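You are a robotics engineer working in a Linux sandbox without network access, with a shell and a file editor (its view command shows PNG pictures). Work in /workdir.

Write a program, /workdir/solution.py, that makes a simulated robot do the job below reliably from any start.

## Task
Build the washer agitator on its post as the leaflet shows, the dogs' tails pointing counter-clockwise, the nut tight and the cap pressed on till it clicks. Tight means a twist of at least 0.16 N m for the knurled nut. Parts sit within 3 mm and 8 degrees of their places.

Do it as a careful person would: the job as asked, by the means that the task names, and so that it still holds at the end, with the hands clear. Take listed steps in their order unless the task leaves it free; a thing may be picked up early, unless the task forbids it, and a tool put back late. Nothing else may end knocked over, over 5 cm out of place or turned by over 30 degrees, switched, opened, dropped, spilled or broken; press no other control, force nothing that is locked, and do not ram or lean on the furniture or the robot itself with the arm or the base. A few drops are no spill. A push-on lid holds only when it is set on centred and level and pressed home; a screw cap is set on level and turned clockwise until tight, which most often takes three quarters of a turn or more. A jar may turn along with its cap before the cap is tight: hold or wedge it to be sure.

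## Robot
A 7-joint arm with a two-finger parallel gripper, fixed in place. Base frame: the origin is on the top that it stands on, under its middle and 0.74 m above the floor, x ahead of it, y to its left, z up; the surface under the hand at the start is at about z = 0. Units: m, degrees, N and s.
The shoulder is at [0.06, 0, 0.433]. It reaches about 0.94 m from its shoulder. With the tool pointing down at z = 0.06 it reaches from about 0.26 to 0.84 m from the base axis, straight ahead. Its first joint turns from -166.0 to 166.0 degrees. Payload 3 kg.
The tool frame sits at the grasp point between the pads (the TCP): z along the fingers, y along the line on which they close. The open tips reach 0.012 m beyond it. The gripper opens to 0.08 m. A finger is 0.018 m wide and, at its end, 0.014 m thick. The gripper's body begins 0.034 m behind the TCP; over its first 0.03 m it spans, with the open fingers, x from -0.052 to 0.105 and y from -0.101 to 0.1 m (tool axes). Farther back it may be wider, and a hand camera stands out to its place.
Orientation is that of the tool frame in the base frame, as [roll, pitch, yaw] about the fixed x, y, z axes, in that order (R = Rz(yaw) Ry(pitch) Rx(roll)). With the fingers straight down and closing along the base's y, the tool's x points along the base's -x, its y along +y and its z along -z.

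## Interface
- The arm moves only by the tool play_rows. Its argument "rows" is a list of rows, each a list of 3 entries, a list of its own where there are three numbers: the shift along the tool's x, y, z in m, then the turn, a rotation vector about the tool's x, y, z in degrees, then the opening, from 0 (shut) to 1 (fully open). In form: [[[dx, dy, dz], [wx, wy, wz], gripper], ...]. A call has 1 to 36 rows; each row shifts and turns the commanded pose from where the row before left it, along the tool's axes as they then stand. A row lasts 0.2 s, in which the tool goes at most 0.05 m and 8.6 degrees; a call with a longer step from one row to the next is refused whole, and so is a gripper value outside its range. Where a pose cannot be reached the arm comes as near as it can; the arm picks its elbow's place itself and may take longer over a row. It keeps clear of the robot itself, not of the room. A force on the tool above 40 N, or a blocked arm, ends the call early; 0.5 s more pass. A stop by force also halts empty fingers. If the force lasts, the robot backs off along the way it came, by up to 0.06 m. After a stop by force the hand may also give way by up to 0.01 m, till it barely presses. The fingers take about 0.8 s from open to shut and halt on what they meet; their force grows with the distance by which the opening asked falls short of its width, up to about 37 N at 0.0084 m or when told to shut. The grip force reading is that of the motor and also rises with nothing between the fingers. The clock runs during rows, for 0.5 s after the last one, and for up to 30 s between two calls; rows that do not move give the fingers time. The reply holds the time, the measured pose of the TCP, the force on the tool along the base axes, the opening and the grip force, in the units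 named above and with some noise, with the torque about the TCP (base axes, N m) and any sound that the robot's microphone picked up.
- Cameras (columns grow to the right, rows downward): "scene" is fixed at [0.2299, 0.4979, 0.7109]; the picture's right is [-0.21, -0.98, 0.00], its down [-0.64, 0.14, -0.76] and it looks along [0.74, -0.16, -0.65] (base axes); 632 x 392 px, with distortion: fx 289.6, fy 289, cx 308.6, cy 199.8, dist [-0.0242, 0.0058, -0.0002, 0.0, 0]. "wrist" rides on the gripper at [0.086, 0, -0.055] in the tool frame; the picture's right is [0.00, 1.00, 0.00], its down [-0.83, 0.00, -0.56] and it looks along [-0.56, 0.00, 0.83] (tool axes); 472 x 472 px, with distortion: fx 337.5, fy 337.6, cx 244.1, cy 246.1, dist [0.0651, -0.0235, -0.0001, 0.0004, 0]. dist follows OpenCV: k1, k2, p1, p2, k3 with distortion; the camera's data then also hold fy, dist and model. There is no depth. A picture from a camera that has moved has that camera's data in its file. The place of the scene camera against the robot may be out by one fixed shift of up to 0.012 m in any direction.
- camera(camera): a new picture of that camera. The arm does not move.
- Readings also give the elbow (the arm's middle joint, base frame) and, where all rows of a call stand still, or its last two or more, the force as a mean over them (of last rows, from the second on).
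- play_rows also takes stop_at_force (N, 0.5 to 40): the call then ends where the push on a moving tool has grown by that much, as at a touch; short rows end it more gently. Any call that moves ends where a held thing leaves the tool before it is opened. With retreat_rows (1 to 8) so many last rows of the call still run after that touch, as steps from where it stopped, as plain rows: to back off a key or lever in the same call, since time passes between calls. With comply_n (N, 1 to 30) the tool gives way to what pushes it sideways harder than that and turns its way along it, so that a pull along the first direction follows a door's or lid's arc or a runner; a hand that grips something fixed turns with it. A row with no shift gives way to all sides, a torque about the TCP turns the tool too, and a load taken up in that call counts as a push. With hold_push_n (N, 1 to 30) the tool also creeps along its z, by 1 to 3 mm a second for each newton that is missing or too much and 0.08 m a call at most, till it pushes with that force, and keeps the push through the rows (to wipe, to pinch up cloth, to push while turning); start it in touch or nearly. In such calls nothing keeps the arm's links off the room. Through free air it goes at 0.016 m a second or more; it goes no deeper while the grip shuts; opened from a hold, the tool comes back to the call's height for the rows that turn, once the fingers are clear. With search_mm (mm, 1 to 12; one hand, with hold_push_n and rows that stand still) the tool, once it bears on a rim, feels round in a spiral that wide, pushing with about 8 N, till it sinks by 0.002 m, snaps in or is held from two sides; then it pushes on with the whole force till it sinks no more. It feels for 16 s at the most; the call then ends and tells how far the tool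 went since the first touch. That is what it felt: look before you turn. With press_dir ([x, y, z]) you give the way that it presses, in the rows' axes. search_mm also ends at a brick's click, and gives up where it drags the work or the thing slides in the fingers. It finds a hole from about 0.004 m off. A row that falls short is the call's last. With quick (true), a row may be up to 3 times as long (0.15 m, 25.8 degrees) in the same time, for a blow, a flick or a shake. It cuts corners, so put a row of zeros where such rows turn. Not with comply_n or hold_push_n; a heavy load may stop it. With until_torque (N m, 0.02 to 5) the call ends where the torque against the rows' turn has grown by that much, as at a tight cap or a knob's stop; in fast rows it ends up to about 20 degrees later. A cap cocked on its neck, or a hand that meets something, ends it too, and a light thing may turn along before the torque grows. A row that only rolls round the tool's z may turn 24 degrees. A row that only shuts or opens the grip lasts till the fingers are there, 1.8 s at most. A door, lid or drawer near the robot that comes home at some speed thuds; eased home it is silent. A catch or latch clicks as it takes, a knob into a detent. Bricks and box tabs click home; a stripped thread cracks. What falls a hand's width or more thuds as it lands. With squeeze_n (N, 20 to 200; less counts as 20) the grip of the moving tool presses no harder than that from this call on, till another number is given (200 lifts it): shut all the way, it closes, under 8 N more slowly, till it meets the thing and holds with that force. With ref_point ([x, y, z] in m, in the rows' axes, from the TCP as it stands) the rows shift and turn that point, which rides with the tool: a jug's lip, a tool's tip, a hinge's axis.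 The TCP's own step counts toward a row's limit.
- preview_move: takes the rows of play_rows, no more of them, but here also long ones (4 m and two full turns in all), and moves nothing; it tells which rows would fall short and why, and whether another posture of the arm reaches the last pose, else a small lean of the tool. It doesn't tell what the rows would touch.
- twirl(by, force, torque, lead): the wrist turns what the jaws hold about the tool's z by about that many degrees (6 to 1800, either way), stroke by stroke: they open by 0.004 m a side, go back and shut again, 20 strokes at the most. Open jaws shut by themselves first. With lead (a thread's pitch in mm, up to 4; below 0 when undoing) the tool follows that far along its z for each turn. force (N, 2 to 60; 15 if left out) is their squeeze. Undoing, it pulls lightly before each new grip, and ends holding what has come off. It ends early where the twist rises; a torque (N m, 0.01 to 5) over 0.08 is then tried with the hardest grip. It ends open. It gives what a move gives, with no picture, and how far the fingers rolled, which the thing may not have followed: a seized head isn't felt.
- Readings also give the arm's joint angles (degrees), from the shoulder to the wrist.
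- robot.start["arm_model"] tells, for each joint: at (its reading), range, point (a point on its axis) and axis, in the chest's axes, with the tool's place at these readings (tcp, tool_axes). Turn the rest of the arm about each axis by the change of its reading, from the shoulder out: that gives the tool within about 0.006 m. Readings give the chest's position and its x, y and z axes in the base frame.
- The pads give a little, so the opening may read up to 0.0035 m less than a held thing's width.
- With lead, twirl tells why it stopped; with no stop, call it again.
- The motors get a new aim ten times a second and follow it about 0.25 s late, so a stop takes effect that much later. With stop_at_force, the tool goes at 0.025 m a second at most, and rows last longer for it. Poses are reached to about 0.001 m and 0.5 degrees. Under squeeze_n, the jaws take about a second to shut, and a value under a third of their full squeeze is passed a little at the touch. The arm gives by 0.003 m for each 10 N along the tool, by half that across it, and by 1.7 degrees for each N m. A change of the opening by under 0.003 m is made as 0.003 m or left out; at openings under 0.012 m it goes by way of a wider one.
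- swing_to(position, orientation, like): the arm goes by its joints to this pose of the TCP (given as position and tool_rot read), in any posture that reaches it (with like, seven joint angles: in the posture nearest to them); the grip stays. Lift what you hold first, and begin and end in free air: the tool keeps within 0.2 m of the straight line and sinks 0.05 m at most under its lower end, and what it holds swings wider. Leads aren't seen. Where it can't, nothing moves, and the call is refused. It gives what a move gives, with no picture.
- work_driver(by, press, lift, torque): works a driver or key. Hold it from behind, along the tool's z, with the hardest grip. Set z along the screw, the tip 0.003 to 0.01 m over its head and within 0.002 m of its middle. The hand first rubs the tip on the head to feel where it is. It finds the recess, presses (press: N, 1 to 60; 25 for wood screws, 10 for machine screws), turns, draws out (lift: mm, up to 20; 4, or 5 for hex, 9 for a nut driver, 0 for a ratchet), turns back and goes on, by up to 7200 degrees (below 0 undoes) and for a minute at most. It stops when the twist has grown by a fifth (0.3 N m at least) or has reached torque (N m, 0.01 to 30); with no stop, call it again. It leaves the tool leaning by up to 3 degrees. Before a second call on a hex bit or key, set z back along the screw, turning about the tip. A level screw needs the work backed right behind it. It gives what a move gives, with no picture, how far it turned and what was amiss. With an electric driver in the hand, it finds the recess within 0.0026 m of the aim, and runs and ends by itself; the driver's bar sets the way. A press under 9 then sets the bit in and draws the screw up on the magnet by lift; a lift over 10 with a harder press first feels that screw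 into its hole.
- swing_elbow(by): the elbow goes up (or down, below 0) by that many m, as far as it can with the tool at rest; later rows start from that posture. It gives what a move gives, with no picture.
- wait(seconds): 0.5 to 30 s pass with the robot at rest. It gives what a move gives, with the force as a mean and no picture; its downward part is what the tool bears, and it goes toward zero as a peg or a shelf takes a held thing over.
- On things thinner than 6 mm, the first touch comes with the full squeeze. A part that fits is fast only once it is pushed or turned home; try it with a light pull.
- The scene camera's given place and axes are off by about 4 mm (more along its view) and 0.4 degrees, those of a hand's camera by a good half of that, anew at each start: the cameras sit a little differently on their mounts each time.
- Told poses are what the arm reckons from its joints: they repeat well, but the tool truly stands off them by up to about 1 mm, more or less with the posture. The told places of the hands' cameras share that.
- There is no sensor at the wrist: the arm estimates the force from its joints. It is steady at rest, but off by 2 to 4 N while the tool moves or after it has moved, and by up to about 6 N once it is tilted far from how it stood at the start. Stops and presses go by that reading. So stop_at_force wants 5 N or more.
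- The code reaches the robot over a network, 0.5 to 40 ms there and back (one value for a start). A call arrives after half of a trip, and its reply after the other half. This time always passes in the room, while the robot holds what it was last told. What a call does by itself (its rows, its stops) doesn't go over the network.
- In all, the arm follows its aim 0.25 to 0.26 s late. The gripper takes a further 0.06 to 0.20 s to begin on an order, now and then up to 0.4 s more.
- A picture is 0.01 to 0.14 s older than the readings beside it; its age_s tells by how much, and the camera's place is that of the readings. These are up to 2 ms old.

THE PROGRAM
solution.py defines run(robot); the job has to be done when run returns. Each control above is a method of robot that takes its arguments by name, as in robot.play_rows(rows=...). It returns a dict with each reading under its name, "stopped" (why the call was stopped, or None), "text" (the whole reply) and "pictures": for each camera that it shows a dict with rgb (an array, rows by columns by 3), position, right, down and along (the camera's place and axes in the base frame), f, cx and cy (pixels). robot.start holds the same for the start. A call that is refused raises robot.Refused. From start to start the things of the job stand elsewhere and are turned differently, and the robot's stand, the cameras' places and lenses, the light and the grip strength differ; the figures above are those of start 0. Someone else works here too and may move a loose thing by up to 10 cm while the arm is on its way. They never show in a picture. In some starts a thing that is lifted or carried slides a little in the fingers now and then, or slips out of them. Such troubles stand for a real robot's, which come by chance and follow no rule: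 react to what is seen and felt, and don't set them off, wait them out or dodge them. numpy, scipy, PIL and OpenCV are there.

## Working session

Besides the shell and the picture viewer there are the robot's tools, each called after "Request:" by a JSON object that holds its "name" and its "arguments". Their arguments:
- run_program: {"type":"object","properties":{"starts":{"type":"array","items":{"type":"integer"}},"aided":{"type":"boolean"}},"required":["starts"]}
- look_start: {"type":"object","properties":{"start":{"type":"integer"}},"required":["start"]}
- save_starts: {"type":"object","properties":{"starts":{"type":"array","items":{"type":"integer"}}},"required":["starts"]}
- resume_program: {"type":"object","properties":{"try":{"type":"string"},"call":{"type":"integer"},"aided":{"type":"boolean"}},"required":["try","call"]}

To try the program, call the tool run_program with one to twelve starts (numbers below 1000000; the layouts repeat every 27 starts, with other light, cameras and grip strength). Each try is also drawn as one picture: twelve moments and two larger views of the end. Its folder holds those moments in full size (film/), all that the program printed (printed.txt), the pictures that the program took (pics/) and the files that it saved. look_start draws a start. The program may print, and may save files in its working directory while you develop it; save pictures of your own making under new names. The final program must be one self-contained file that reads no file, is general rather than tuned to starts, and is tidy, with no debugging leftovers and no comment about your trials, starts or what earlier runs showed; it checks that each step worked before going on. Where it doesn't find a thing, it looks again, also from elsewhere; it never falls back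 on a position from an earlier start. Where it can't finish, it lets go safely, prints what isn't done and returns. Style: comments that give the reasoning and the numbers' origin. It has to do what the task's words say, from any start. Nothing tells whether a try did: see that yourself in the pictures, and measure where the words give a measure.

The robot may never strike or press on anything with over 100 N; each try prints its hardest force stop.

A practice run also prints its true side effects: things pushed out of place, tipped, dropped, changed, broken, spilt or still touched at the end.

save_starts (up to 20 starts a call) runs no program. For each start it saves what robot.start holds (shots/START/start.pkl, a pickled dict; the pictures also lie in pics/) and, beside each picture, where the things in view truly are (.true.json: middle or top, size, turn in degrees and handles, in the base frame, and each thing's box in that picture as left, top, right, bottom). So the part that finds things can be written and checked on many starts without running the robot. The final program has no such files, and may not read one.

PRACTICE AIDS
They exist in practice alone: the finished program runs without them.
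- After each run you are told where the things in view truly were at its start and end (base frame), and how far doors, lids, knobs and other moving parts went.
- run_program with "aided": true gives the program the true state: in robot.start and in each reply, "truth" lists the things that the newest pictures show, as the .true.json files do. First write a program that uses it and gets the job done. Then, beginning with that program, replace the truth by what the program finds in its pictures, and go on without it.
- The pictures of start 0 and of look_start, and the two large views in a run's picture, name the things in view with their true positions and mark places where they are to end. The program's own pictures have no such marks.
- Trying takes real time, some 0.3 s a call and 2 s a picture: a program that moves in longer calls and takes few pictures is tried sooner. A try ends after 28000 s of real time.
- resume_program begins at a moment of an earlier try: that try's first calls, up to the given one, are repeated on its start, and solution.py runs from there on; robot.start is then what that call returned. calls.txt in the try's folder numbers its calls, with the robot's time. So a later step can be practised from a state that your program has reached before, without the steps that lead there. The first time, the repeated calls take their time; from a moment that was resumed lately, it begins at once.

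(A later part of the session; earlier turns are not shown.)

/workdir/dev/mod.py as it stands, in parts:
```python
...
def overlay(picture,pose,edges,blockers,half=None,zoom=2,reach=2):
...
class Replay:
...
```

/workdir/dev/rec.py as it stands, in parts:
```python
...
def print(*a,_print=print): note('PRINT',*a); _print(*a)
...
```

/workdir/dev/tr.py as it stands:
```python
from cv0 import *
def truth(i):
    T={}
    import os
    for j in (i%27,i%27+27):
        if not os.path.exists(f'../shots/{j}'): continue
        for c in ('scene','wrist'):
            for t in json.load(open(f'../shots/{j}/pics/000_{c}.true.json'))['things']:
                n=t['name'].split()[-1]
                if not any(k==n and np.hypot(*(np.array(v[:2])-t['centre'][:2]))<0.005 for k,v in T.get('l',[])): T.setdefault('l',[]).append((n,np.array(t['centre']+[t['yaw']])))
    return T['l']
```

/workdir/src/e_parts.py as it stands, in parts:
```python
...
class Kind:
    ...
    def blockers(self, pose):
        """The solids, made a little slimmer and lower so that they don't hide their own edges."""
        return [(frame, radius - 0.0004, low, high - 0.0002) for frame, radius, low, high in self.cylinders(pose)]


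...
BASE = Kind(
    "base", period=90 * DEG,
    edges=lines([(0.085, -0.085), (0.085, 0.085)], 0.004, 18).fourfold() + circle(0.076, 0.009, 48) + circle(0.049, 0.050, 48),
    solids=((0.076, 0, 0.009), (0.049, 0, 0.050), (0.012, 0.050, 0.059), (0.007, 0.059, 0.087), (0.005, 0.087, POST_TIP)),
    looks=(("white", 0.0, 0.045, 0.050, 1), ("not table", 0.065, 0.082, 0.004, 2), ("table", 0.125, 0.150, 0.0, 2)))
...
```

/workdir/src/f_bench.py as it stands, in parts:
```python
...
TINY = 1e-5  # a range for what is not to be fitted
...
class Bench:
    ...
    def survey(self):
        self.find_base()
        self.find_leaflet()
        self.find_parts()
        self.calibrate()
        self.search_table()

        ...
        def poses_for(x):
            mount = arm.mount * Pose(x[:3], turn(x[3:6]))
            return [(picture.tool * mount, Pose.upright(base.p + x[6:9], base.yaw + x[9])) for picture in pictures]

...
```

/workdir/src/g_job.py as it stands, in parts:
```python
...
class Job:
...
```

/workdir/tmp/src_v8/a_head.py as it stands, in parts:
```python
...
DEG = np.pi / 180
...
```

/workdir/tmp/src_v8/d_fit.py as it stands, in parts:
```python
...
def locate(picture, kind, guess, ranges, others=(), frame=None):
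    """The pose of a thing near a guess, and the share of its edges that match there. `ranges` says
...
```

Request:
{"name": "run_program", "arguments": {"starts": [67,72,73,74,75,76,77,78,79,80], "aided": true}}

```text
start 67: the program ran to its end; ended at 1060 s after 607 calls; force stops 2, the hardest at 40 N; side effects: none; picture: runs/039_start67/film.png
truly, at the start (base frame, m): bearing ring middle [0.783, 0.082, 0.005], turned 82.0 degrees; ratchet cam middle [0.637, 0.079, 0.017], turned -59.0 degrees; ratchet dog middle [0.488, 0.182, 0.006], turned -67.0 degrees; ratchet dog middle [0.789, -0.001, 0.006], turned 124.0 degrees; ratchet dog middle [0.733, 0.196, 0.006], turned 37.0 degrees; ratchet dog middle [0.772, -0.119, 0.006], turned -128.0 degrees; dog keeper middle [0.648, -0.062, 0.008], turned -48.0 degrees; spiral auger middle [0.3, 0.05, 0.041], turned -78.0 degrees; knurled nut middle [0.319, -0.126, 0.01], turned -50.0 degrees; agitator cap middle [0.173, 0.098, 0.016], turned 67.0 degrees
truly, at the end (base frame, m): ratchet cam middle [0.49, -0.02, 0.077], turned -89.0 degrees; ratchet dog middle [0.498, -0.049, 0.07], turned -90.0 degrees; ratchet dog middle [0.756, 0.066, 0.006], turned 148.0 degrees; ratchet dog middle [0.691, 0.188, 0.006], turned 30.0 degrees; ratchet dog middle [0.518, -0.013, 0.07], turned -1.0 degrees; dog keeper middle [0.648, -0.062, 0.008], turned -48.0 degrees; spiral auger middle [0.3, 0.05, 0.041], turned -78.0 degrees; knurled nut middle [0.319, -0.126, 0.01], turned -50.0 degrees; agitator cap middle [0.173, 0.098, 0.016], turned 67.0 degrees
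Fitting the bearing ring: the bearing ring has not stayed in its place.
Fitting the bearing ring: the bearing ring is not where it was.
Fitting the bearing ring: the bearing ring is not where it was.
Fitting the bearing ring: the bearing ring is not where it was.
Fitting the bearing ring: the bearing ring is not where it was.
Fitting the ratchet cam: the ratchet cam has not stayed in its place.
Fitting the ratchet dog: a move was cut short (stopped in row 9: the force on the tool changed by as much as was asked; the commanded pose now lies on the row's line, as far along as the tool got).
Fitting the ratchet dog: a move was cut short (stopped in row 9: the force on the tool changed by as much as was asked; the commanded pose now lies on the row's line, as far along as the tool got).
Fitting the ratchet dog: a move was cut short (stopped in row 8: the force on the tool changed by as much as was asked; the commanded pose now lies on the row's line, as far along as the tool got).
Fitting the ratchet dog: the fingers did not close on the ratchet dog.
Fitting the ratchet dog: the fingers did not close on the ratchet dog.
Fitting the ratchet dog: a move was cut short (stopped in row 9: the force on the tool changed by as much as was asked; the commanded pose now lies on the row's line, as far along as the tool got).
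Fitting the ratchet dog: a move was cut short (stopped in row 10: the force on the tool changed by as much as was asked; the commanded pose now lies on the row's line, as far along as the tool got).
Fitting the ratchet dog: a move was cut short (stopped in row 9: the force on the tool changed by as much as was asked; the commanded pose now lies on the row's line, as far along as the tool got).
Fitting the ratchet dog: a move was cut short (stopped in row 10: the force on the tool changed by as much as was asked; the commanded pose now lies on the row's line, as far along as the tool got).
Fitting the ratchet dog: a move was cut short (stopped in row 9: the force on the tool changed by as much as was asked; the commanded pose now lies on the row's line, as far along as the tool got).
Stopped: fitting the ratchet dog failed 8 times. Not done: ratchet dog, ratchet dog, dog keeper, spiral auger, knurled nut, cap.
calls 608 real 909 cpu 240

start 72: the program ran to its end; ended at 608 s after 322 calls; force stops 0; side effects: none; picture: runs/039_start72/film.png
truly, at the start (base frame, m): bearing ring middle [0.382, 0.18, 0.005], turned -116.0 degrees; ratchet cam middle [0.852, 0.064, 0.017], turned -16.0 degrees; ratchet dog middle [0.774, -0.078, 0.006], turned -76.0 degrees; ratchet dog middle [0.599, 0.213, 0.006], turned 180.0 degrees; ratchet dog middle [0.496, 0.183, 0.006], turned -135.0 degrees; ratchet dog middle [0.816, 0.194, 0.006], turned -80.0 degrees; dog keeper middle [0.495, -0.124, 0.008], turned 9.0 degrees; spiral auger middle [0.31, -0.11, 0.041], turned 149.0 degrees; knurled nut middle [0.644, 0.185, 0.01], turned -91.0 degrees; agitator cap middle [0.264, 0.059, 0.016], turned 28.0 degrees; leaflet middle [0.578, -0.316, 0.133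], turned 177.0 degrees
truly, at the end (base frame, m): spiral auger middle [0.496, 0.03, 0.091], turned 180.0 degrees; agitator cap middle [0.491, 0.03, 0.141], turned 13.0 degrees; leaflet middle [0.578, -0.316, 0.133], turned 177.0 degrees
The agitator is built.
calls 323 real 510 cpu 54

start 73: the program ran to its end; ended at 740 s after 396 calls; force stops 0; side effects: none; picture: runs/039_start73/film.png
truly, at the start (base frame, m): bearing ring middle [0.619, 0.265, 0.005], turned 176.0 degrees; ratchet cam middle [0.689, 0.113, 0.017], turned 2.0 degrees; ratchet dog middle [0.789, 0.337, 0.006], turned 11.0 degrees; ratchet dog middle [0.703, 0.211, 0.006], turned -34.0 degrees; ratchet dog middle [0.491, -0.026, 0.006], turned 145.0 degrees; ratchet dog middle [0.852, 0.146, 0.006], turned -20.0 degrees; dog keeper middle [0.627, -0.018, 0.008], turned 54.0 degrees; spiral auger middle [0.315, 0.161, 0.041], turned -87.0 degrees; knurled nut middle [0.479, 0.268, 0.01], turned -58.0 degrees; agitator cap middle [0.416, -0.011, 0.016], turned -99.0 degrees
truly, at the end (base frame, m): spiral auger middle [0.492, 0.136, 0.091], turned -105.0 degrees; agitator cap middle [0.491, 0.13, 0.141], turned -99.0 degrees; leaflet middle [0.438, -0.22, 0.133], turned 174.0 degrees
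Fitting the ratchet cam: the ratchet cam is not where it was.
Fitting the ratchet cam: a move was cut short (stopped in row 5: the held thing left the tool; the commanded pose is now the measured one).
The agitator is built.
calls 397 real 612 cpu 72

start 74: the program ran to its end; ended at 683 s after 373 calls; force stops 0; side effects: none; picture: runs/039_start74/film.png
truly, at the start (base frame, m): bearing ring middle [0.719, 0.097, 0.005], turned 111.0 degrees; ratchet cam middle [0.65, -0.123, 0.017], turned 44.0 degrees; ratchet dog middle [0.595, 0.227, 0.006], turned -117.0 degrees; ratchet dog middle [0.651, -0.001, 0.006], turned 70.0 degrees; ratchet dog middle [0.488, 0.154, 0.006], turned 136.0 degrees; ratchet dog middle [0.87, 0.194, 0.006], turned 134.0 degrees; dog keeper middle [0.834, -0.082, 0.008], turned -68.0 degrees; spiral auger middle [0.349, 0.148, 0.041], turned 33.0 degrees; knurled nut middle [0.58, 0.155, 0.01], turned -8.0 degrees; agitator cap middle [0.47, 0.228, 0.016], turned 88.0 degrees; leaflet middle [0.501, -0.32, 0.133], turned -173.0 degrees
truly, at the end (base frame, m): spiral auger middle [0.535, 0.03, 0.091], turned 4.0 degrees; agitator cap middle [0.541, 0.03, 0.141], turned 44.0 degrees; leaflet middle [0.501, -0.32, 0.133], turned -173.0 degrees
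Fitting the bearing ring: the bearing ring is not where it was.
The agitator is built.
calls 374 real 558 cpu 65

start 75: the program ran to its end; ended at 641 s after 336 calls; force stops 0; side effects: none; picture: runs/039_start75/film.png
truly, at the start (base frame, m): bearing ring middle [0.698, 0.228, 0.005], turned -153.0 degrees; ratchet cam middle [0.243, 0.143, 0.017], turned -124.0 degrees; ratchet dog middle [0.729, -0.002, 0.006], turned -130.0 degrees; ratchet dog middle [0.51, 0.212, 0.006], turned 4.0 degrees; ratchet dog middle [0.625, 0.26, 0.006], turned -62.0 degrees; ratchet dog middle [0.716, -0.063, 0.006], turned -41.0 degrees; dog keeper middle [0.635, 0.103, 0.008], turned -167.0 degrees; spiral auger middle [0.283, -0.046, 0.041], turned 72.0 degrees; knurled nut middle [0.434, 0.285, 0.01], turned -3.0 degrees; agitator cap middle [0.361, 0.233, 0.016], turned -46.0 degrees; leaflet middle [0.42, -0.258, 0.133], turned 178.0 degrees
truly, at the end (base frame, m): spiral auger middle [0.441, 0.074, 0.091], turned 102.0 degrees; agitator cap middle [0.44, 0.08, 0.141], turned -47.0 degrees; leaflet middle [0.42, -0.258, 0.133], turned 178.0 degrees
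Fitting the ratchet dog: the ratchet dog is not where it was.
The agitator is built.
calls 337 real 546 cpu 57

start 76: the program ran to its end; ended at 561 s after 303 calls; force stops 0; side effects: none; picture: runs/039_start76/film.png
truly, at the start (base frame, m): bearing ring middle [0.697, 0.353, 0.005], turned 118.0 degrees; ratchet cam middle [0.597, 0.274, 0.017], turned -26.0 degrees; ratchet dog middle [0.56, 0.448, 0.006], turned -20.0 degrees; ratchet dog middle [0.508, 0.434, 0.006], turned -128.0 degrees; ratchet dog middle [0.542, 0.582, 0.006], turned -94.0 degrees; ratchet dog middle [0.629, 0.384, 0.006], turned -52.0 degrees; dog keeper middle [0.387, 0.445, 0.008], turned 176.0 degrees; spiral auger middle [0.318, 0.163, 0.041], turned -99.0 degrees; knurled nut middle [0.338, 0.337, 0.01], turned 74.0 degrees; agitator cap middle [0.214, 0.312, 0.016], turned -135.0 degrees
truly, at the end (base frame, m): spiral auger middle [0.433, 0.268, 0.091], turned -100.0 degrees; agitator cap middle [0.432, 0.262, 0.141], turned 166.0 degrees; leaflet middle [0.739, 0.122, 0.133], turned -143.0 degrees
The agitator is built.
calls 304 real 453 cpu 46

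start 77: the program ran to its end; ended at 624 s after 340 calls; force stops 0; side effects: none; picture: runs/039_start77/film.png
truly, at the start (base frame, m): bearing ring middle [0.478, 0.448, 0.005], turned 105.0 degrees; ratchet cam middle [0.485, 0.703, 0.017], turned 135.0 degrees; ratchet dog middle [0.243, 0.659, 0.006], turned 97.0 degrees; ratchet dog middle [0.426, 0.377, 0.006], turned 170.0 degrees; ratchet dog middle [0.519, 0.612, 0.006], turned 118.0 degrees; ratchet dog middle [0.431, 0.555, 0.006], turned -11.0 degrees; dog keeper middle [0.635, 0.505, 0.008], turned 134.0 degrees; spiral auger middle [0.197, 0.266, 0.041], turned 44.0 degrees; knurled nut middle [0.095, 0.457, 0.01], turned 31.0 degrees; agitator cap middle [0.162, 0.567, 0.016], turned -101.0 degrees
truly, at the end (base frame, m): spiral auger middle [0.286, 0.47, 0.091], turned 44.0 degrees; agitator cap middle [0.29, 0.474, 0.141], turned -131.0 degrees; leaflet middle [0.434, 0.163, 0.133], turned -138.0 degrees
Fitting the knurled nut: the knurled nut is not where it was.
The agitator is built.
calls 341 real 481 cpu 53

start 78: the program ran to its end; ended at 624 s after 339 calls; force stops 0; side effects: none; picture: runs/039_start78/film.png
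truly, at the start (base frame, m): bearing ring middle [0.566, 0.269, 0.005], turned 37.0 degrees; ratchet cam middle [0.687, -0.021, 0.017], turned 86.0 degrees; ratchet dog middle [0.474, 0.128, 0.006], turned 91.0 degrees; ratchet dog middle [0.722, -0.104, 0.006], turned 49.0 degrees; ratchet dog middle [0.587, 0.171, 0.006], turned -7.0 degrees; ratchet dog middle [0.799, -0.08, 0.006], turned 173.0 degrees; dog keeper middle [0.883, 0.162, 0.008], turned 4.0 degrees; spiral auger middle [0.268, -0.05, 0.041], turned -8.0 degrees; knurled nut middle [0.381, -0.126, 0.01], turned -128.0 degrees; agitator cap middle [0.344, 0.17, 0.016], turned -33.0 degrees
truly, at the end (base frame, m): spiral auger middle [0.485, 0.029, 0.091], turned 7.0 degrees; agitator cap middle [0.491, 0.029, 0.141], turned -61.0 degrees; leaflet middle [0.535, -0.281, 0.133], turned -176.0 degrees
Fitting the ratchet dog: the ratchet dog is not where it was.
The agitator is built.
calls 340 real 508 cpu 56

start 79: the program ran to its end; ended at 682 s after 383 calls; force stops 0; side effects: none; picture: runs/039_start79/film.png
truly, at the start (base frame, m): bearing ring middle [0.755, 0.094, 0.005], turned -109.0 degrees; ratchet cam middle [0.536, 0.257, 0.017], turned -46.0 degrees; ratchet dog middle [0.442, 0.256, 0.006], turned -113.0 degrees; ratchet dog middle [0.622, 0.18, 0.006], turned 93.0 degrees; ratchet dog middle [0.649, 0.218, 0.006], turned 79.0 degrees; ratchet dog middle [0.592, -0.039, 0.006], turned -102.0 degrees; dog keeper middle [0.86, 0.107, 0.008], turned 91.0 degrees; spiral auger middle [0.354, -0.037, 0.041], turned 152.0 degrees; knurled nut middle [0.27, 0.095, 0.01], turned -43.0 degrees; agitator cap middle [0.358, 0.24, 0.016],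 turned 104.0 degrees
truly, at the end (base frame, m): spiral auger middle [0.496, 0.079, 0.091], turned 165.0 degrees; agitator cap middle [0.49, 0.08, 0.141], turned 104.0 degrees; leaflet middle [0.529, -0.274, 0.133], turned 172.0 degrees
Fitting the bearing ring: the bearing ring is not where it was.
Fitting the ratchet dog: the ratchet dog has not stayed in its place.
Fitting the ratchet dog: the ratchet dog has not stayed in its place.
The agitator is built.
calls 384 real 569 cpu 57

start 80: the program ran to its end; ended at 629 s after 342 calls; force stops 0; side effects: none; picture: runs/039_start80/film.png
truly, at the start (base frame, m): bearing ring middle [0.691, 0.133, 0.005], turned -87.0 degrees; ratchet cam middle [0.52, 0.335, 0.017], turned -29.0 degrees; ratchet dog middle [0.829, 0.244, 0.006], turned 77.0 degrees; ratchet dog middle [0.641, 0.328, 0.006], turned 114.0 degrees; ratchet dog middle [0.607, 0.286, 0.006], turned 113.0 degrees; ratchet dog middle [0.802, 0.294, 0.006], turned 125.0 degrees; dog keeper middle [0.58, -0.041, 0.008], turned -141.0 degrees; spiral auger middle [0.347, 0.029, 0.041], turned 39.0 degrees; knurled nut middle [0.427, 0.256, 0.01], turned -72.0 degrees; agitator cap middle [0.349, 0.188, 0.016], turned 95.0 degrees
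truly, at the end (base frame, m): spiral auger middle [0.537, 0.126, 0.091], turned 55.0 degrees; agitator cap middle [0.541, 0.131, 0.141], turned 80.0 degrees; leaflet middle [0.64, -0.215, 0.133], turned -179.0 degrees
The agitator is built.
calls 343 real 547 cpu 58
```

```bash
cd /workdir; head -62 runs/039_start67/notes.txt | grep -v "swing" | cut -c1-150; echo; head -62 runs/037_start67/notes.txt | grep " L" | cut -c1-150
```

```text
 L0 #13 base m0.92 p[493.0 -21.6 0.2] yaw-0.1 lean0.0 d[2.4 -2.4 0.2] r[-0.  -0.  -0.1]
 L1 #13 base m0.89 p[493.7 -16.5 -0.1] yaw-0.1 lean0.0 d[3.1 2.7 -0.1] r[ 0.  -0.  -0.1]
 L2 #13 base m0.91 p[489.0 -18.5 0.3] yaw-0.1 lean0.0 d[-1.5 0.7 0.3] r[ 0.   0.  -0.1]
  parts eper[652 -62]  nut[323 -125]  dog[780 -119] ring[784 84]  dog[742 202] uger[312 43]  dog[797 4]  dog[489 185]  cam[639 81] cap[189 95]
  parts eper[651 -61] ring[782 85]  nut[324 -125]  dog[489 184]  dog[794 4]  dog[777 -117]  dog[739 200] uger[313 42]  cam[638 81] cap[190 94]
install bearing ring  
inspect bearing ring
 L3 #25 g ring m0.80 p[785.6 84.2 -3.2] yaw-0.0 lean0.0 d[0.2 0.0 0.0] r[-0.  0. -0.]
 L4 #25 et dog m0.99 p[798.0 4.1 -3.2] yaw123.5 lean0.0 d[3.5 0.8 -0.0] r[ -0.    0.  -11.5]
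 L5 #25 et dog m1.00 p[739.3 192.2 -3.2] yaw37.4 lean0.0 d[0.5 -4.2 -0.0] r[ 0.   0.  -7.6]
pick bearing ring 
  grip cost 2.2 heading -75 tilt 44
  #26 play_ 1  t45.2 p[792.7 44.1 171.7] F[0.9, 0.0, -1.4] o72.1 g0.0  
 L6 #28 g ring m0.86 p[781.5 81.5 -3.2] yaw-0.0 lean0.0 d[-4.1 -2.7 0.0] r[ 0.  0. -0.]
  #29 play_ 6  t50.4 p[774.7 106.9 38.5] F[-4.0, 1.8, 0.1] o72.1 g0.0  
  #30 play_ 10 {'stop_at_force': 8} t52.9 p[781.5 84.1 14.6] F[-4.0, 5.0, 3.7] o72.1 g0.0  
 L7 #31 g ring m0.58 p[781.6 81.6 -3.2] yaw0.0 lean0.0 d[0.1 0.1 0.0] r[ 0. -0.  0.]
  #32 play_ 1  t54.7 p[781.2 83.3 14.6] F[-4.3, 3.5, 4.0] o52.2 g40.3  
  #33 play_ 7  t56.6 p[773.7 109.7 53.9] F[-1.9, 2.1, -2.7] o52.2 g39.7  
 L8 #34 g ring m0.92 p[772.4 107.1 37.2] yaw-0.1 lean0.5 d[-0.3 -1.3 1.2] r[-0.1 -0.4 -0. ]
set_on 
  #38 play_ 4 {'stop_at_force': 8} t62.8 p[493.5 -21.2 178.4] F[1.6, 0.0, 0.1] o52.2 g40.4  
 L9 #39 g ring m0.73 p[491.8 -19.3 161.6] yaw-104.6 lean1.1 d[-0.4 -0.0 -0.1] r[-0.   1.2 -0. ]
 L10 #39 base m0.92 p[488.8 -17.3 -3.1] yaw0.4 lean0.0 d[-3.0 1.7 0.2] r[ 0.  -0.   0.1]
  #40 play_ 3  t64.1 p[490.8 -19.6 178.7] F[1.8, -0.4, -0.8] o52.2 g39.9  
  #41 play_ 23 {'stop_at_force': 8} t69.2 p[491.0 -19.4 79.2] F[0.5, 0.3, 0.7] o52.2 g39.6  
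 L11 #42 g ring m0.86 p[488.8 -17.5 62.0] yaw-104.7 lean0.5 d[0.2 0.0 -0.4] r[ 0.  -0.5  0. ]
 L12 #42 base m0.95 p[488.5 -17.5 -2.5] yaw0.3 lean0.0 d[-3.3 1.5 0.8] r[ 0. -0. -0.]
  #43 play_ 3  t70.5 p[491.1 -19.4 80.1] F[-0.2, 0.4, -0.3] o52.2 g39.7  
  #44 play_ 5 {'stop_at_force': 6} t72.3 p[491.3 -19.5 65.0] F[0.8, -0.2, 1.8] o52.2 g39.4  stopped in row 5: TOUCH
 L13 #45 g ring m0.91 p[489.3 -17.7 48.1] yaw-104.7 lean0.1 d[0.0 -0.0 0.2] r[-0.  -0.1 -0. ]
  #46 play_ 1  t73.3 p[490.7 -19.9 64.7] F[0.6, 0.0, 1.2] o62.3 g0.1  
  #47 play_ 8  t75.5 p[539.6 -19.0 115.5] F[-0.7, 0.3, 0.1] o62.3 g0.1  
  #48 play_ 1  t76.6 p[539.6 -19.0 115.4] F[-0.4, 0.3, 0.1] o80.1 g0.1  
 L14 #49 g ring m0.86 p[489.2 -17.4 47.0] yaw-104.7 lean0.0 d[-0.2 0.6 -0.6] r[-0. -0. -0.]
TROUBLE in set_on: the bearing ring has not stayed in its place
TROUBLE in install: the bearing ring has not stayed in its place
PRINT Fitting the bearing ring: the bearing ring has not stayed in its place.
install bearing ring  
empty_hand
  #50 play_ 8  t78.8 p[588.4 -18.5 165.5] F[0.0, 0.6, -2.0] o80.1 g0.1  
  #51 play_ 1  t79.6 p[588.4 -18.6 165.4] F[0.1, 0.4, -1.7] o80.1 g0.0  
  #52 play_ 1  t80.3 p[588.4 -18.6 165.4] F[0.0, 0.5, -1.8] o80.1 g0.0  
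resume_on_post bearing ring

 L0 #13 base m0.92 p[492.9 -21.7 0.2] yaw-0.2 lean0.0 d[2.4 -2.3 0.2] r[-0.  -0.  -0.2]
 L1 #13 base m0.90 p[493.5 -16.3 -0.2] yaw-0.1 lean0.0 d[3.0 3.0 -0.2] r[ 0.  -0.  -0.1]
 L2 #13 base m0.91 p[489.3 -18.8 -0.0] yaw0.0 lean0.0 d[-1.2 0.5 -0.0] r[0. 0. 0.]
 L3 #25 g ring m0.81 p[785.2 82.5 -1.1] yaw-0.0 lean0.0 d[0.3 0.2 0.0] r[-0.  0. -0.]
 L4 #25 et dog m1.00 p[797.1 2.7 -1.1] yaw123.5 lean0.0 d[3.5 0.7 -0.0] r[ -0.    0.  -11.5]
 L5 #25 et dog m0.98 p[739.6 190.4 -1.1] yaw37.1 lean0.0 d[0.5 -4.3 -0.0] r[ 0.   0.  -7.9]
 L6 #28 g ring m0.84 p[781.7 84.2 -1.1] yaw0.0 lean0.0 d[-3.5 1.7 -0.0] r[ 0. -0.  0.]
 L7 #31 g ring m0.84 p[781.1 83.7 -1.1] yaw0.0 lean0.0 d[-0.6 -0.4 -0.0] r[-0.  0.  0.]
 L8 #34 g ring m0.88 p[773.8 109.9 39.4] yaw0.0 lean1.0 d[-0.0 -0.6 -0.6] r[-0. -1. -0.]
 L9 #39 g ring m0.74 p[492.4 -19.0 161.8] yaw-105.0 lean1.0 d[-0.3 -0.0 -0.6] r[-0.   0.9 -0. ]
 L10 #39 base m0.89 p[491.1 -18.4 -1.2] yaw0.6 lean0.0 d[-0.6 0.6 -0.1] r[ 0.  -0.   0.7]
 L11 #42 g ring m0.84 p[490.0 -17.9 62.9] yaw-105.0 lean0.2 d[0.1 0.0 0.2] r[ 0.  -0.1  0. ]
 L12 #42 base m0.98 p[491.0 -18.3 -1.6] yaw0.1 lean0.0 d[-0.8 0.7 -0.5] r[ 0.  -0.   0.2]
 L13 #45 g ring m0.88 p[491.0 -18.1 48.2] yaw-105.0 lean0.2 d[0.0 -0.0 0.2] r[-0. -0.  0.]
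 L14 #49 g ring m0.92 p[490.4 -17.9 47.7] yaw-104.9 lean0.0 d[-0.3 -0.7 -0.8] r[0. 0. 0.]
 L15 #51 et cam m0.93 p[638.1 80.7 -1.1] yaw31.0 lean0.0 d[0.1 0.0 -0.0] r[  0.   0. -14.]
 L16 #54 et cam m0.93 p[637.5 80.6 -1.1] yaw31.1 lean0.0 d[-0.6 0.2 -0.0] r[-0.  -0.   0.1]
```

```bash
cd /workdir/dev; cat > t41.py <<'E'
from mod import *
import mod,sys
orig=fit_edges
def spy(pictures,edges,blockers,poses_for,sigmas,start=None,reaches=(3,2,2)):
    x,m=orig(pictures,edges,blockers,poses_for,sigmas,start,reaches)
    if len(pictures)>3:
        print(run[-11:],'mount',(x[:3]*1000).round(1),(x[3:6]/DEG).round(2),'base',(x[6:9]*1000).round(1),round(x[9]/DEG,1),'m %.2f'%m,end=' ')
        out=[];ims=[]
        for p,(cam,pose) in zip(pictures,poses_for(x)):
            old=p.camera; p.camera=cam
            q,mm=locate(p,BASE,pose,(0.004,0.004,0.004,TINY,TINY,2*DEG)); out.append('%s'%((q.p-pose.p)*1000).round(1)+'%.2f'%mm)
            ims.append(cv2.resize(overlay(p,pose,edges,blockers(pose),half=190,zoom=1),(300,300))); p.camera=old
        print(*out if V else '')
        ims+=[0*ims[0]]*(-len(ims)%5); cv2.imwrite('../tmp/m.png',np.vstack([np.hstack(ims[i:i+5]) for i in range(0,len(ims),5)])[:,:,::-1])
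    return x,m
mod.fit_edges=spy
V=sys.argv[1]=='v'
for pat in sys.argv[2:]:
  for run in sorted(glob.glob(f'/workdir/runs/{pat}*')):
    job=Job(Replay(run.split('/')[-1]))
    try: job.bench.survey()
    except Exception as e: print('X',e)
E
python3 t41.py v 037_start67 039_start67
```

```text
037_start67 mount [0.9 0.4 1.5] [ 0.4  -0.27 -0.26] base [-1.1  2.7 -1.1] 0.1 m 0.72 [-0.1 -0.2 -0.1]0.90 [-0.3  0.2 -0.8]0.89 [ 0.1  0.4 -1. ]0.90 [ 0.3  0.1 -0.7]0.87 [ 0.2  0.1 -0.4]0.91 [-0.1 -0.3 -0.2]0.94 [-3.7  0.5 -1.1]0.87 [-0.9  0.9 -0.9]0.88 [-0.1 -0.4  0.3]0.96 [-0.9 -2.2 -0.9]0.86
039_start67 mount [ 1.3 -2.3  2.5] [ 0.2  -0.17 -0.61] base [-1.2  2.6 -3.2] 0.4 m 0.75 [ 0.  -0.1 -0.2]0.91 [-0.3  0.  -0.4]0.91 [ 0.3  0.2 -0.8]0.90 [-0.1  0.2 -0.4]0.87 [0.1 0.3 0. ]0.91 [ 0.3 -0.1  0.1]0.95 [-4.2 -0.9  0.4]0.87 [-2.8  1.5  0.6]0.87 [-0.1 -0.2  0.6]0.84 [-0.1 -0.3  0.3]0.85
```

View /workdir/tmp/m.png

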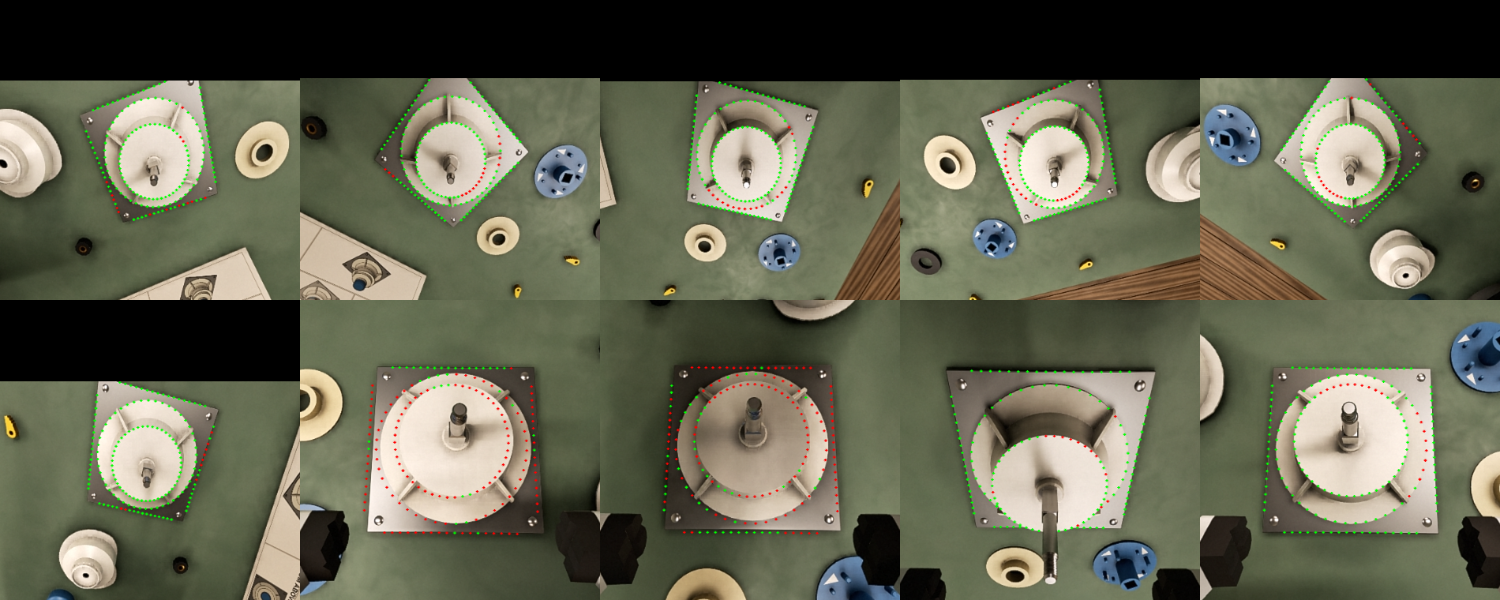

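```bash
cd /workdir; ls; ls dev; wc -l src/*; cat dev/t41.py; cat dev/mod.py
```

```text
__pycache__
dev
pics
runs
shots
solution.py
src
start0
tmp
build.sh
cv0.py
e1.py
e2.py
e3.py
e4.py
e40.py
e41.py
e42.py
e5.py
e6.py
e7.py
e8.py
e9.py
ed.py
edit1.py
edit2.py
ev.py
ev2.py
jj.py
lay.py
lib0.py
mod.py
ms.py
nr.sh
nt.sh
p1.py
rec.py
rp.py
sh.py
t1.py
t10.py
t11.py
t12.py
t13.py
t14.py
t15.py
t16.py
t17.py
t18.py
t19.py
t2.py
t20.py
t21.py
t22.py
t23.py
t24.py
t25.py
t26.py
t27.py
t28.py
t29.py
t3.py
t30.py
t31.py
t32.py
t33.py
t34.py
t35.py
t36.py
t37.py
t38.py
t39.py
t4.py
t40.py
t41.py
t5.py
t6.py
t7.py
t8.py
t9.py
th.py
tk.py
tr.py
ty.py
vf.py
x_fall.py
x_nut.py
x_post.py
x_roll.py
  111 src/a_head.py
  327 src/b_arm.py
  144 src/c_picture.py
  192 src/d_fit.py
  149 src/e_parts.py
  302 src/f_bench.py
  545 src/g_job.py
 1770 total
from mod import *
import mod,sys
orig=fit_edges
def spy(pictures,edges,blockers,poses_for,sigmas,start=None,reaches=(3,2,2)):
    x,m=orig(pictures,edges,blockers,poses_for,sigmas,start,reaches)
    if len(pictures)>3:
        print(run[-11:],'mount',(x[:3]*1000).round(1),(x[3:6]/DEG).round(2),'base',(x[6:9]*1000).round(1),round(x[9]/DEG,1),'m %.2f'%m,end=' ')
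        out=[];ims=[]
        for p,(cam,pose) in zip(pictures,poses_for(x)):
            old=p.camera; p.camera=cam
            q,mm=locate(p,BASE,pose,(0.004,0.004,0.004,TINY,TINY,2*DEG)); out.append('%s'%((q.p-pose.p)*1000).round(1)+'%.2f'%mm)
            ims.append(cv2.resize(overlay(p,pose,edges,blockers(pose),half=190,zoom=1),(300,300))); p.camera=old
        print(*out if V else '')
        ims+=[0*ims[0]]*(-len(ims)%5); cv2.imwrite('../tmp/m.png',np.vstack([np.hstack(ims[i:i+5]) for i in range(0,len(ims),5)])[:,:,::-1])
    return x,m
mod.fit_edges=spy
V=sys.argv[1]=='v'
for pat in sys.argv[2:]:
  for run in sorted(glob.glob(f'/workdir/runs/{pat}*')):
    job=Job(Replay(run.split('/')[-1]))
    try: job.bench.survey()
    except Exception as e: print('X',e)
import glob,os
src=''.join(open(f).read() for f in sorted(glob.glob('/workdir/src/[a-y]_*.py')))
exec(compile(src,'all','exec'),globals())
import pickle,json
from cv0 import mont, loadpic, grid
from tr import truth
np.set_printoptions(precision=4,suppress=True,linewidth=170)
def told(p,R,pic):
    return Pose(np.array(p),R).inverse()*Picture(pic).camera
def loadp(f,opening=0.08):
    d=pickle.load(open(f,'rb')); m=told(d['p'],d['R'],d['pic']); return Picture(d['pic'],m,m,opening)
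def startpics(i):
    s=pickle.load(open(f'/workdir/shots/{i}/start.pkl','rb'))
    m=told(s['position'],Rotation.from_euler('xyz',s['tool_rot'],degrees=True).as_matrix(),s['pictures']['wrist'])
    return Picture(s['pictures']['scene']),Picture(s['pictures']['wrist'],m,m,0.08)
def overlay(picture,pose,edges,blockers,half=None,zoom=2,reach=2):
    sh=in_sight(picture,pose,edges,blockers)
    px,n=pixels_and_normals(picture,pose,sh); off,w=nearest_edges(picture,px,n,reach)
    im=cv2.resize(picture.rgb.astype(np.uint8),None,fx=zoom,fy=zoom,interpolation=cv2.INTER_CUBIC)
    for p,o,ww in zip(px,off,w):
        c=(0,255,0) if (abs(o)<1 and ww>0.1) else (255,0,0)
        cv2.circle(im,tuple(np.round(((p+0.5)*zoom-0.5)*4).astype(int).tolist()),4,c,-1,cv2.LINE_AA,2)
    if half:
        u,v=((px.max(0)+px.min(0))/2*zoom).astype(int) if len(px) else (236*zoom,236*zoom); h=int(half*zoom)
        im=cv2.copyMakeBorder(im,h,h,h,h,0)[v:v+2*h,u:u+2*h]
    return im
class Replay:
    class Refused(Exception): pass
    def __init__(self,run):
        d=sorted(glob.glob(f'/workdir/runs/{run}*'))[-1]; self.dir=d
        self.log=pickle.load(open(d+'/log.pkl','rb')); self.start=self.log[0][2]; self.k=0
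    def __getattr__(self,name):
        def call(**kw):
            self.k+=1; n,k0,r=self.log[self.k]
            if n!=name: raise RuntimeError(f'replay diverged at {self.k}: {name} vs {n}')
            if isinstance(r,str): raise self.Refused(r)
            return r
        return call
    def pics(self,mount=None):
        a=Arm(self); out=[]; a.mount=mount or a.mount
        for k,(n,kw,r) in enumerate(self.log):
            if n=='camera': out.append((k,Picture(r['pictures']['wrist'],a)))
            elif not isinstance(r,str): a.read(r)
        return out

KINDS={k.name:k for k in (BASE,*STEPS)}
def fits(run,kinds=None):
    d=sorted(glob.glob(f'/workdir/runs/{run}*'))[-1]
    L=pickle.load(open(d+'/log.pkl','rb')); F=pickle.load(open(d+'/fits.pkl','rb')); out=[]; P=lambda q: None if q is None else Pose(*q)
    for i,f in enumerate(F):
        if (kinds and f['kind'] not in kinds) or f['k'] is None: continue
        r=L[f['k']][2]; p=Picture(r['pictures']['wrist']); p.camera=P(f['camera']); p.tool=P(f['tool'])
        p.usable=np.unpackbits(f['usable'])[:p.usable.size].reshape(p.usable.shape).astype(np.float32)
        out.append(dict(f,i=i,run=run,picture=p,kind=KINDS[f['kind']],guess=P(f['guess']),frame=P(f['frame']),pose=P(f['pose']),others=[Thing(KINDS[n],P(q)) for n,q in f['others']],truth=r.get('truth')))
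    return out
```

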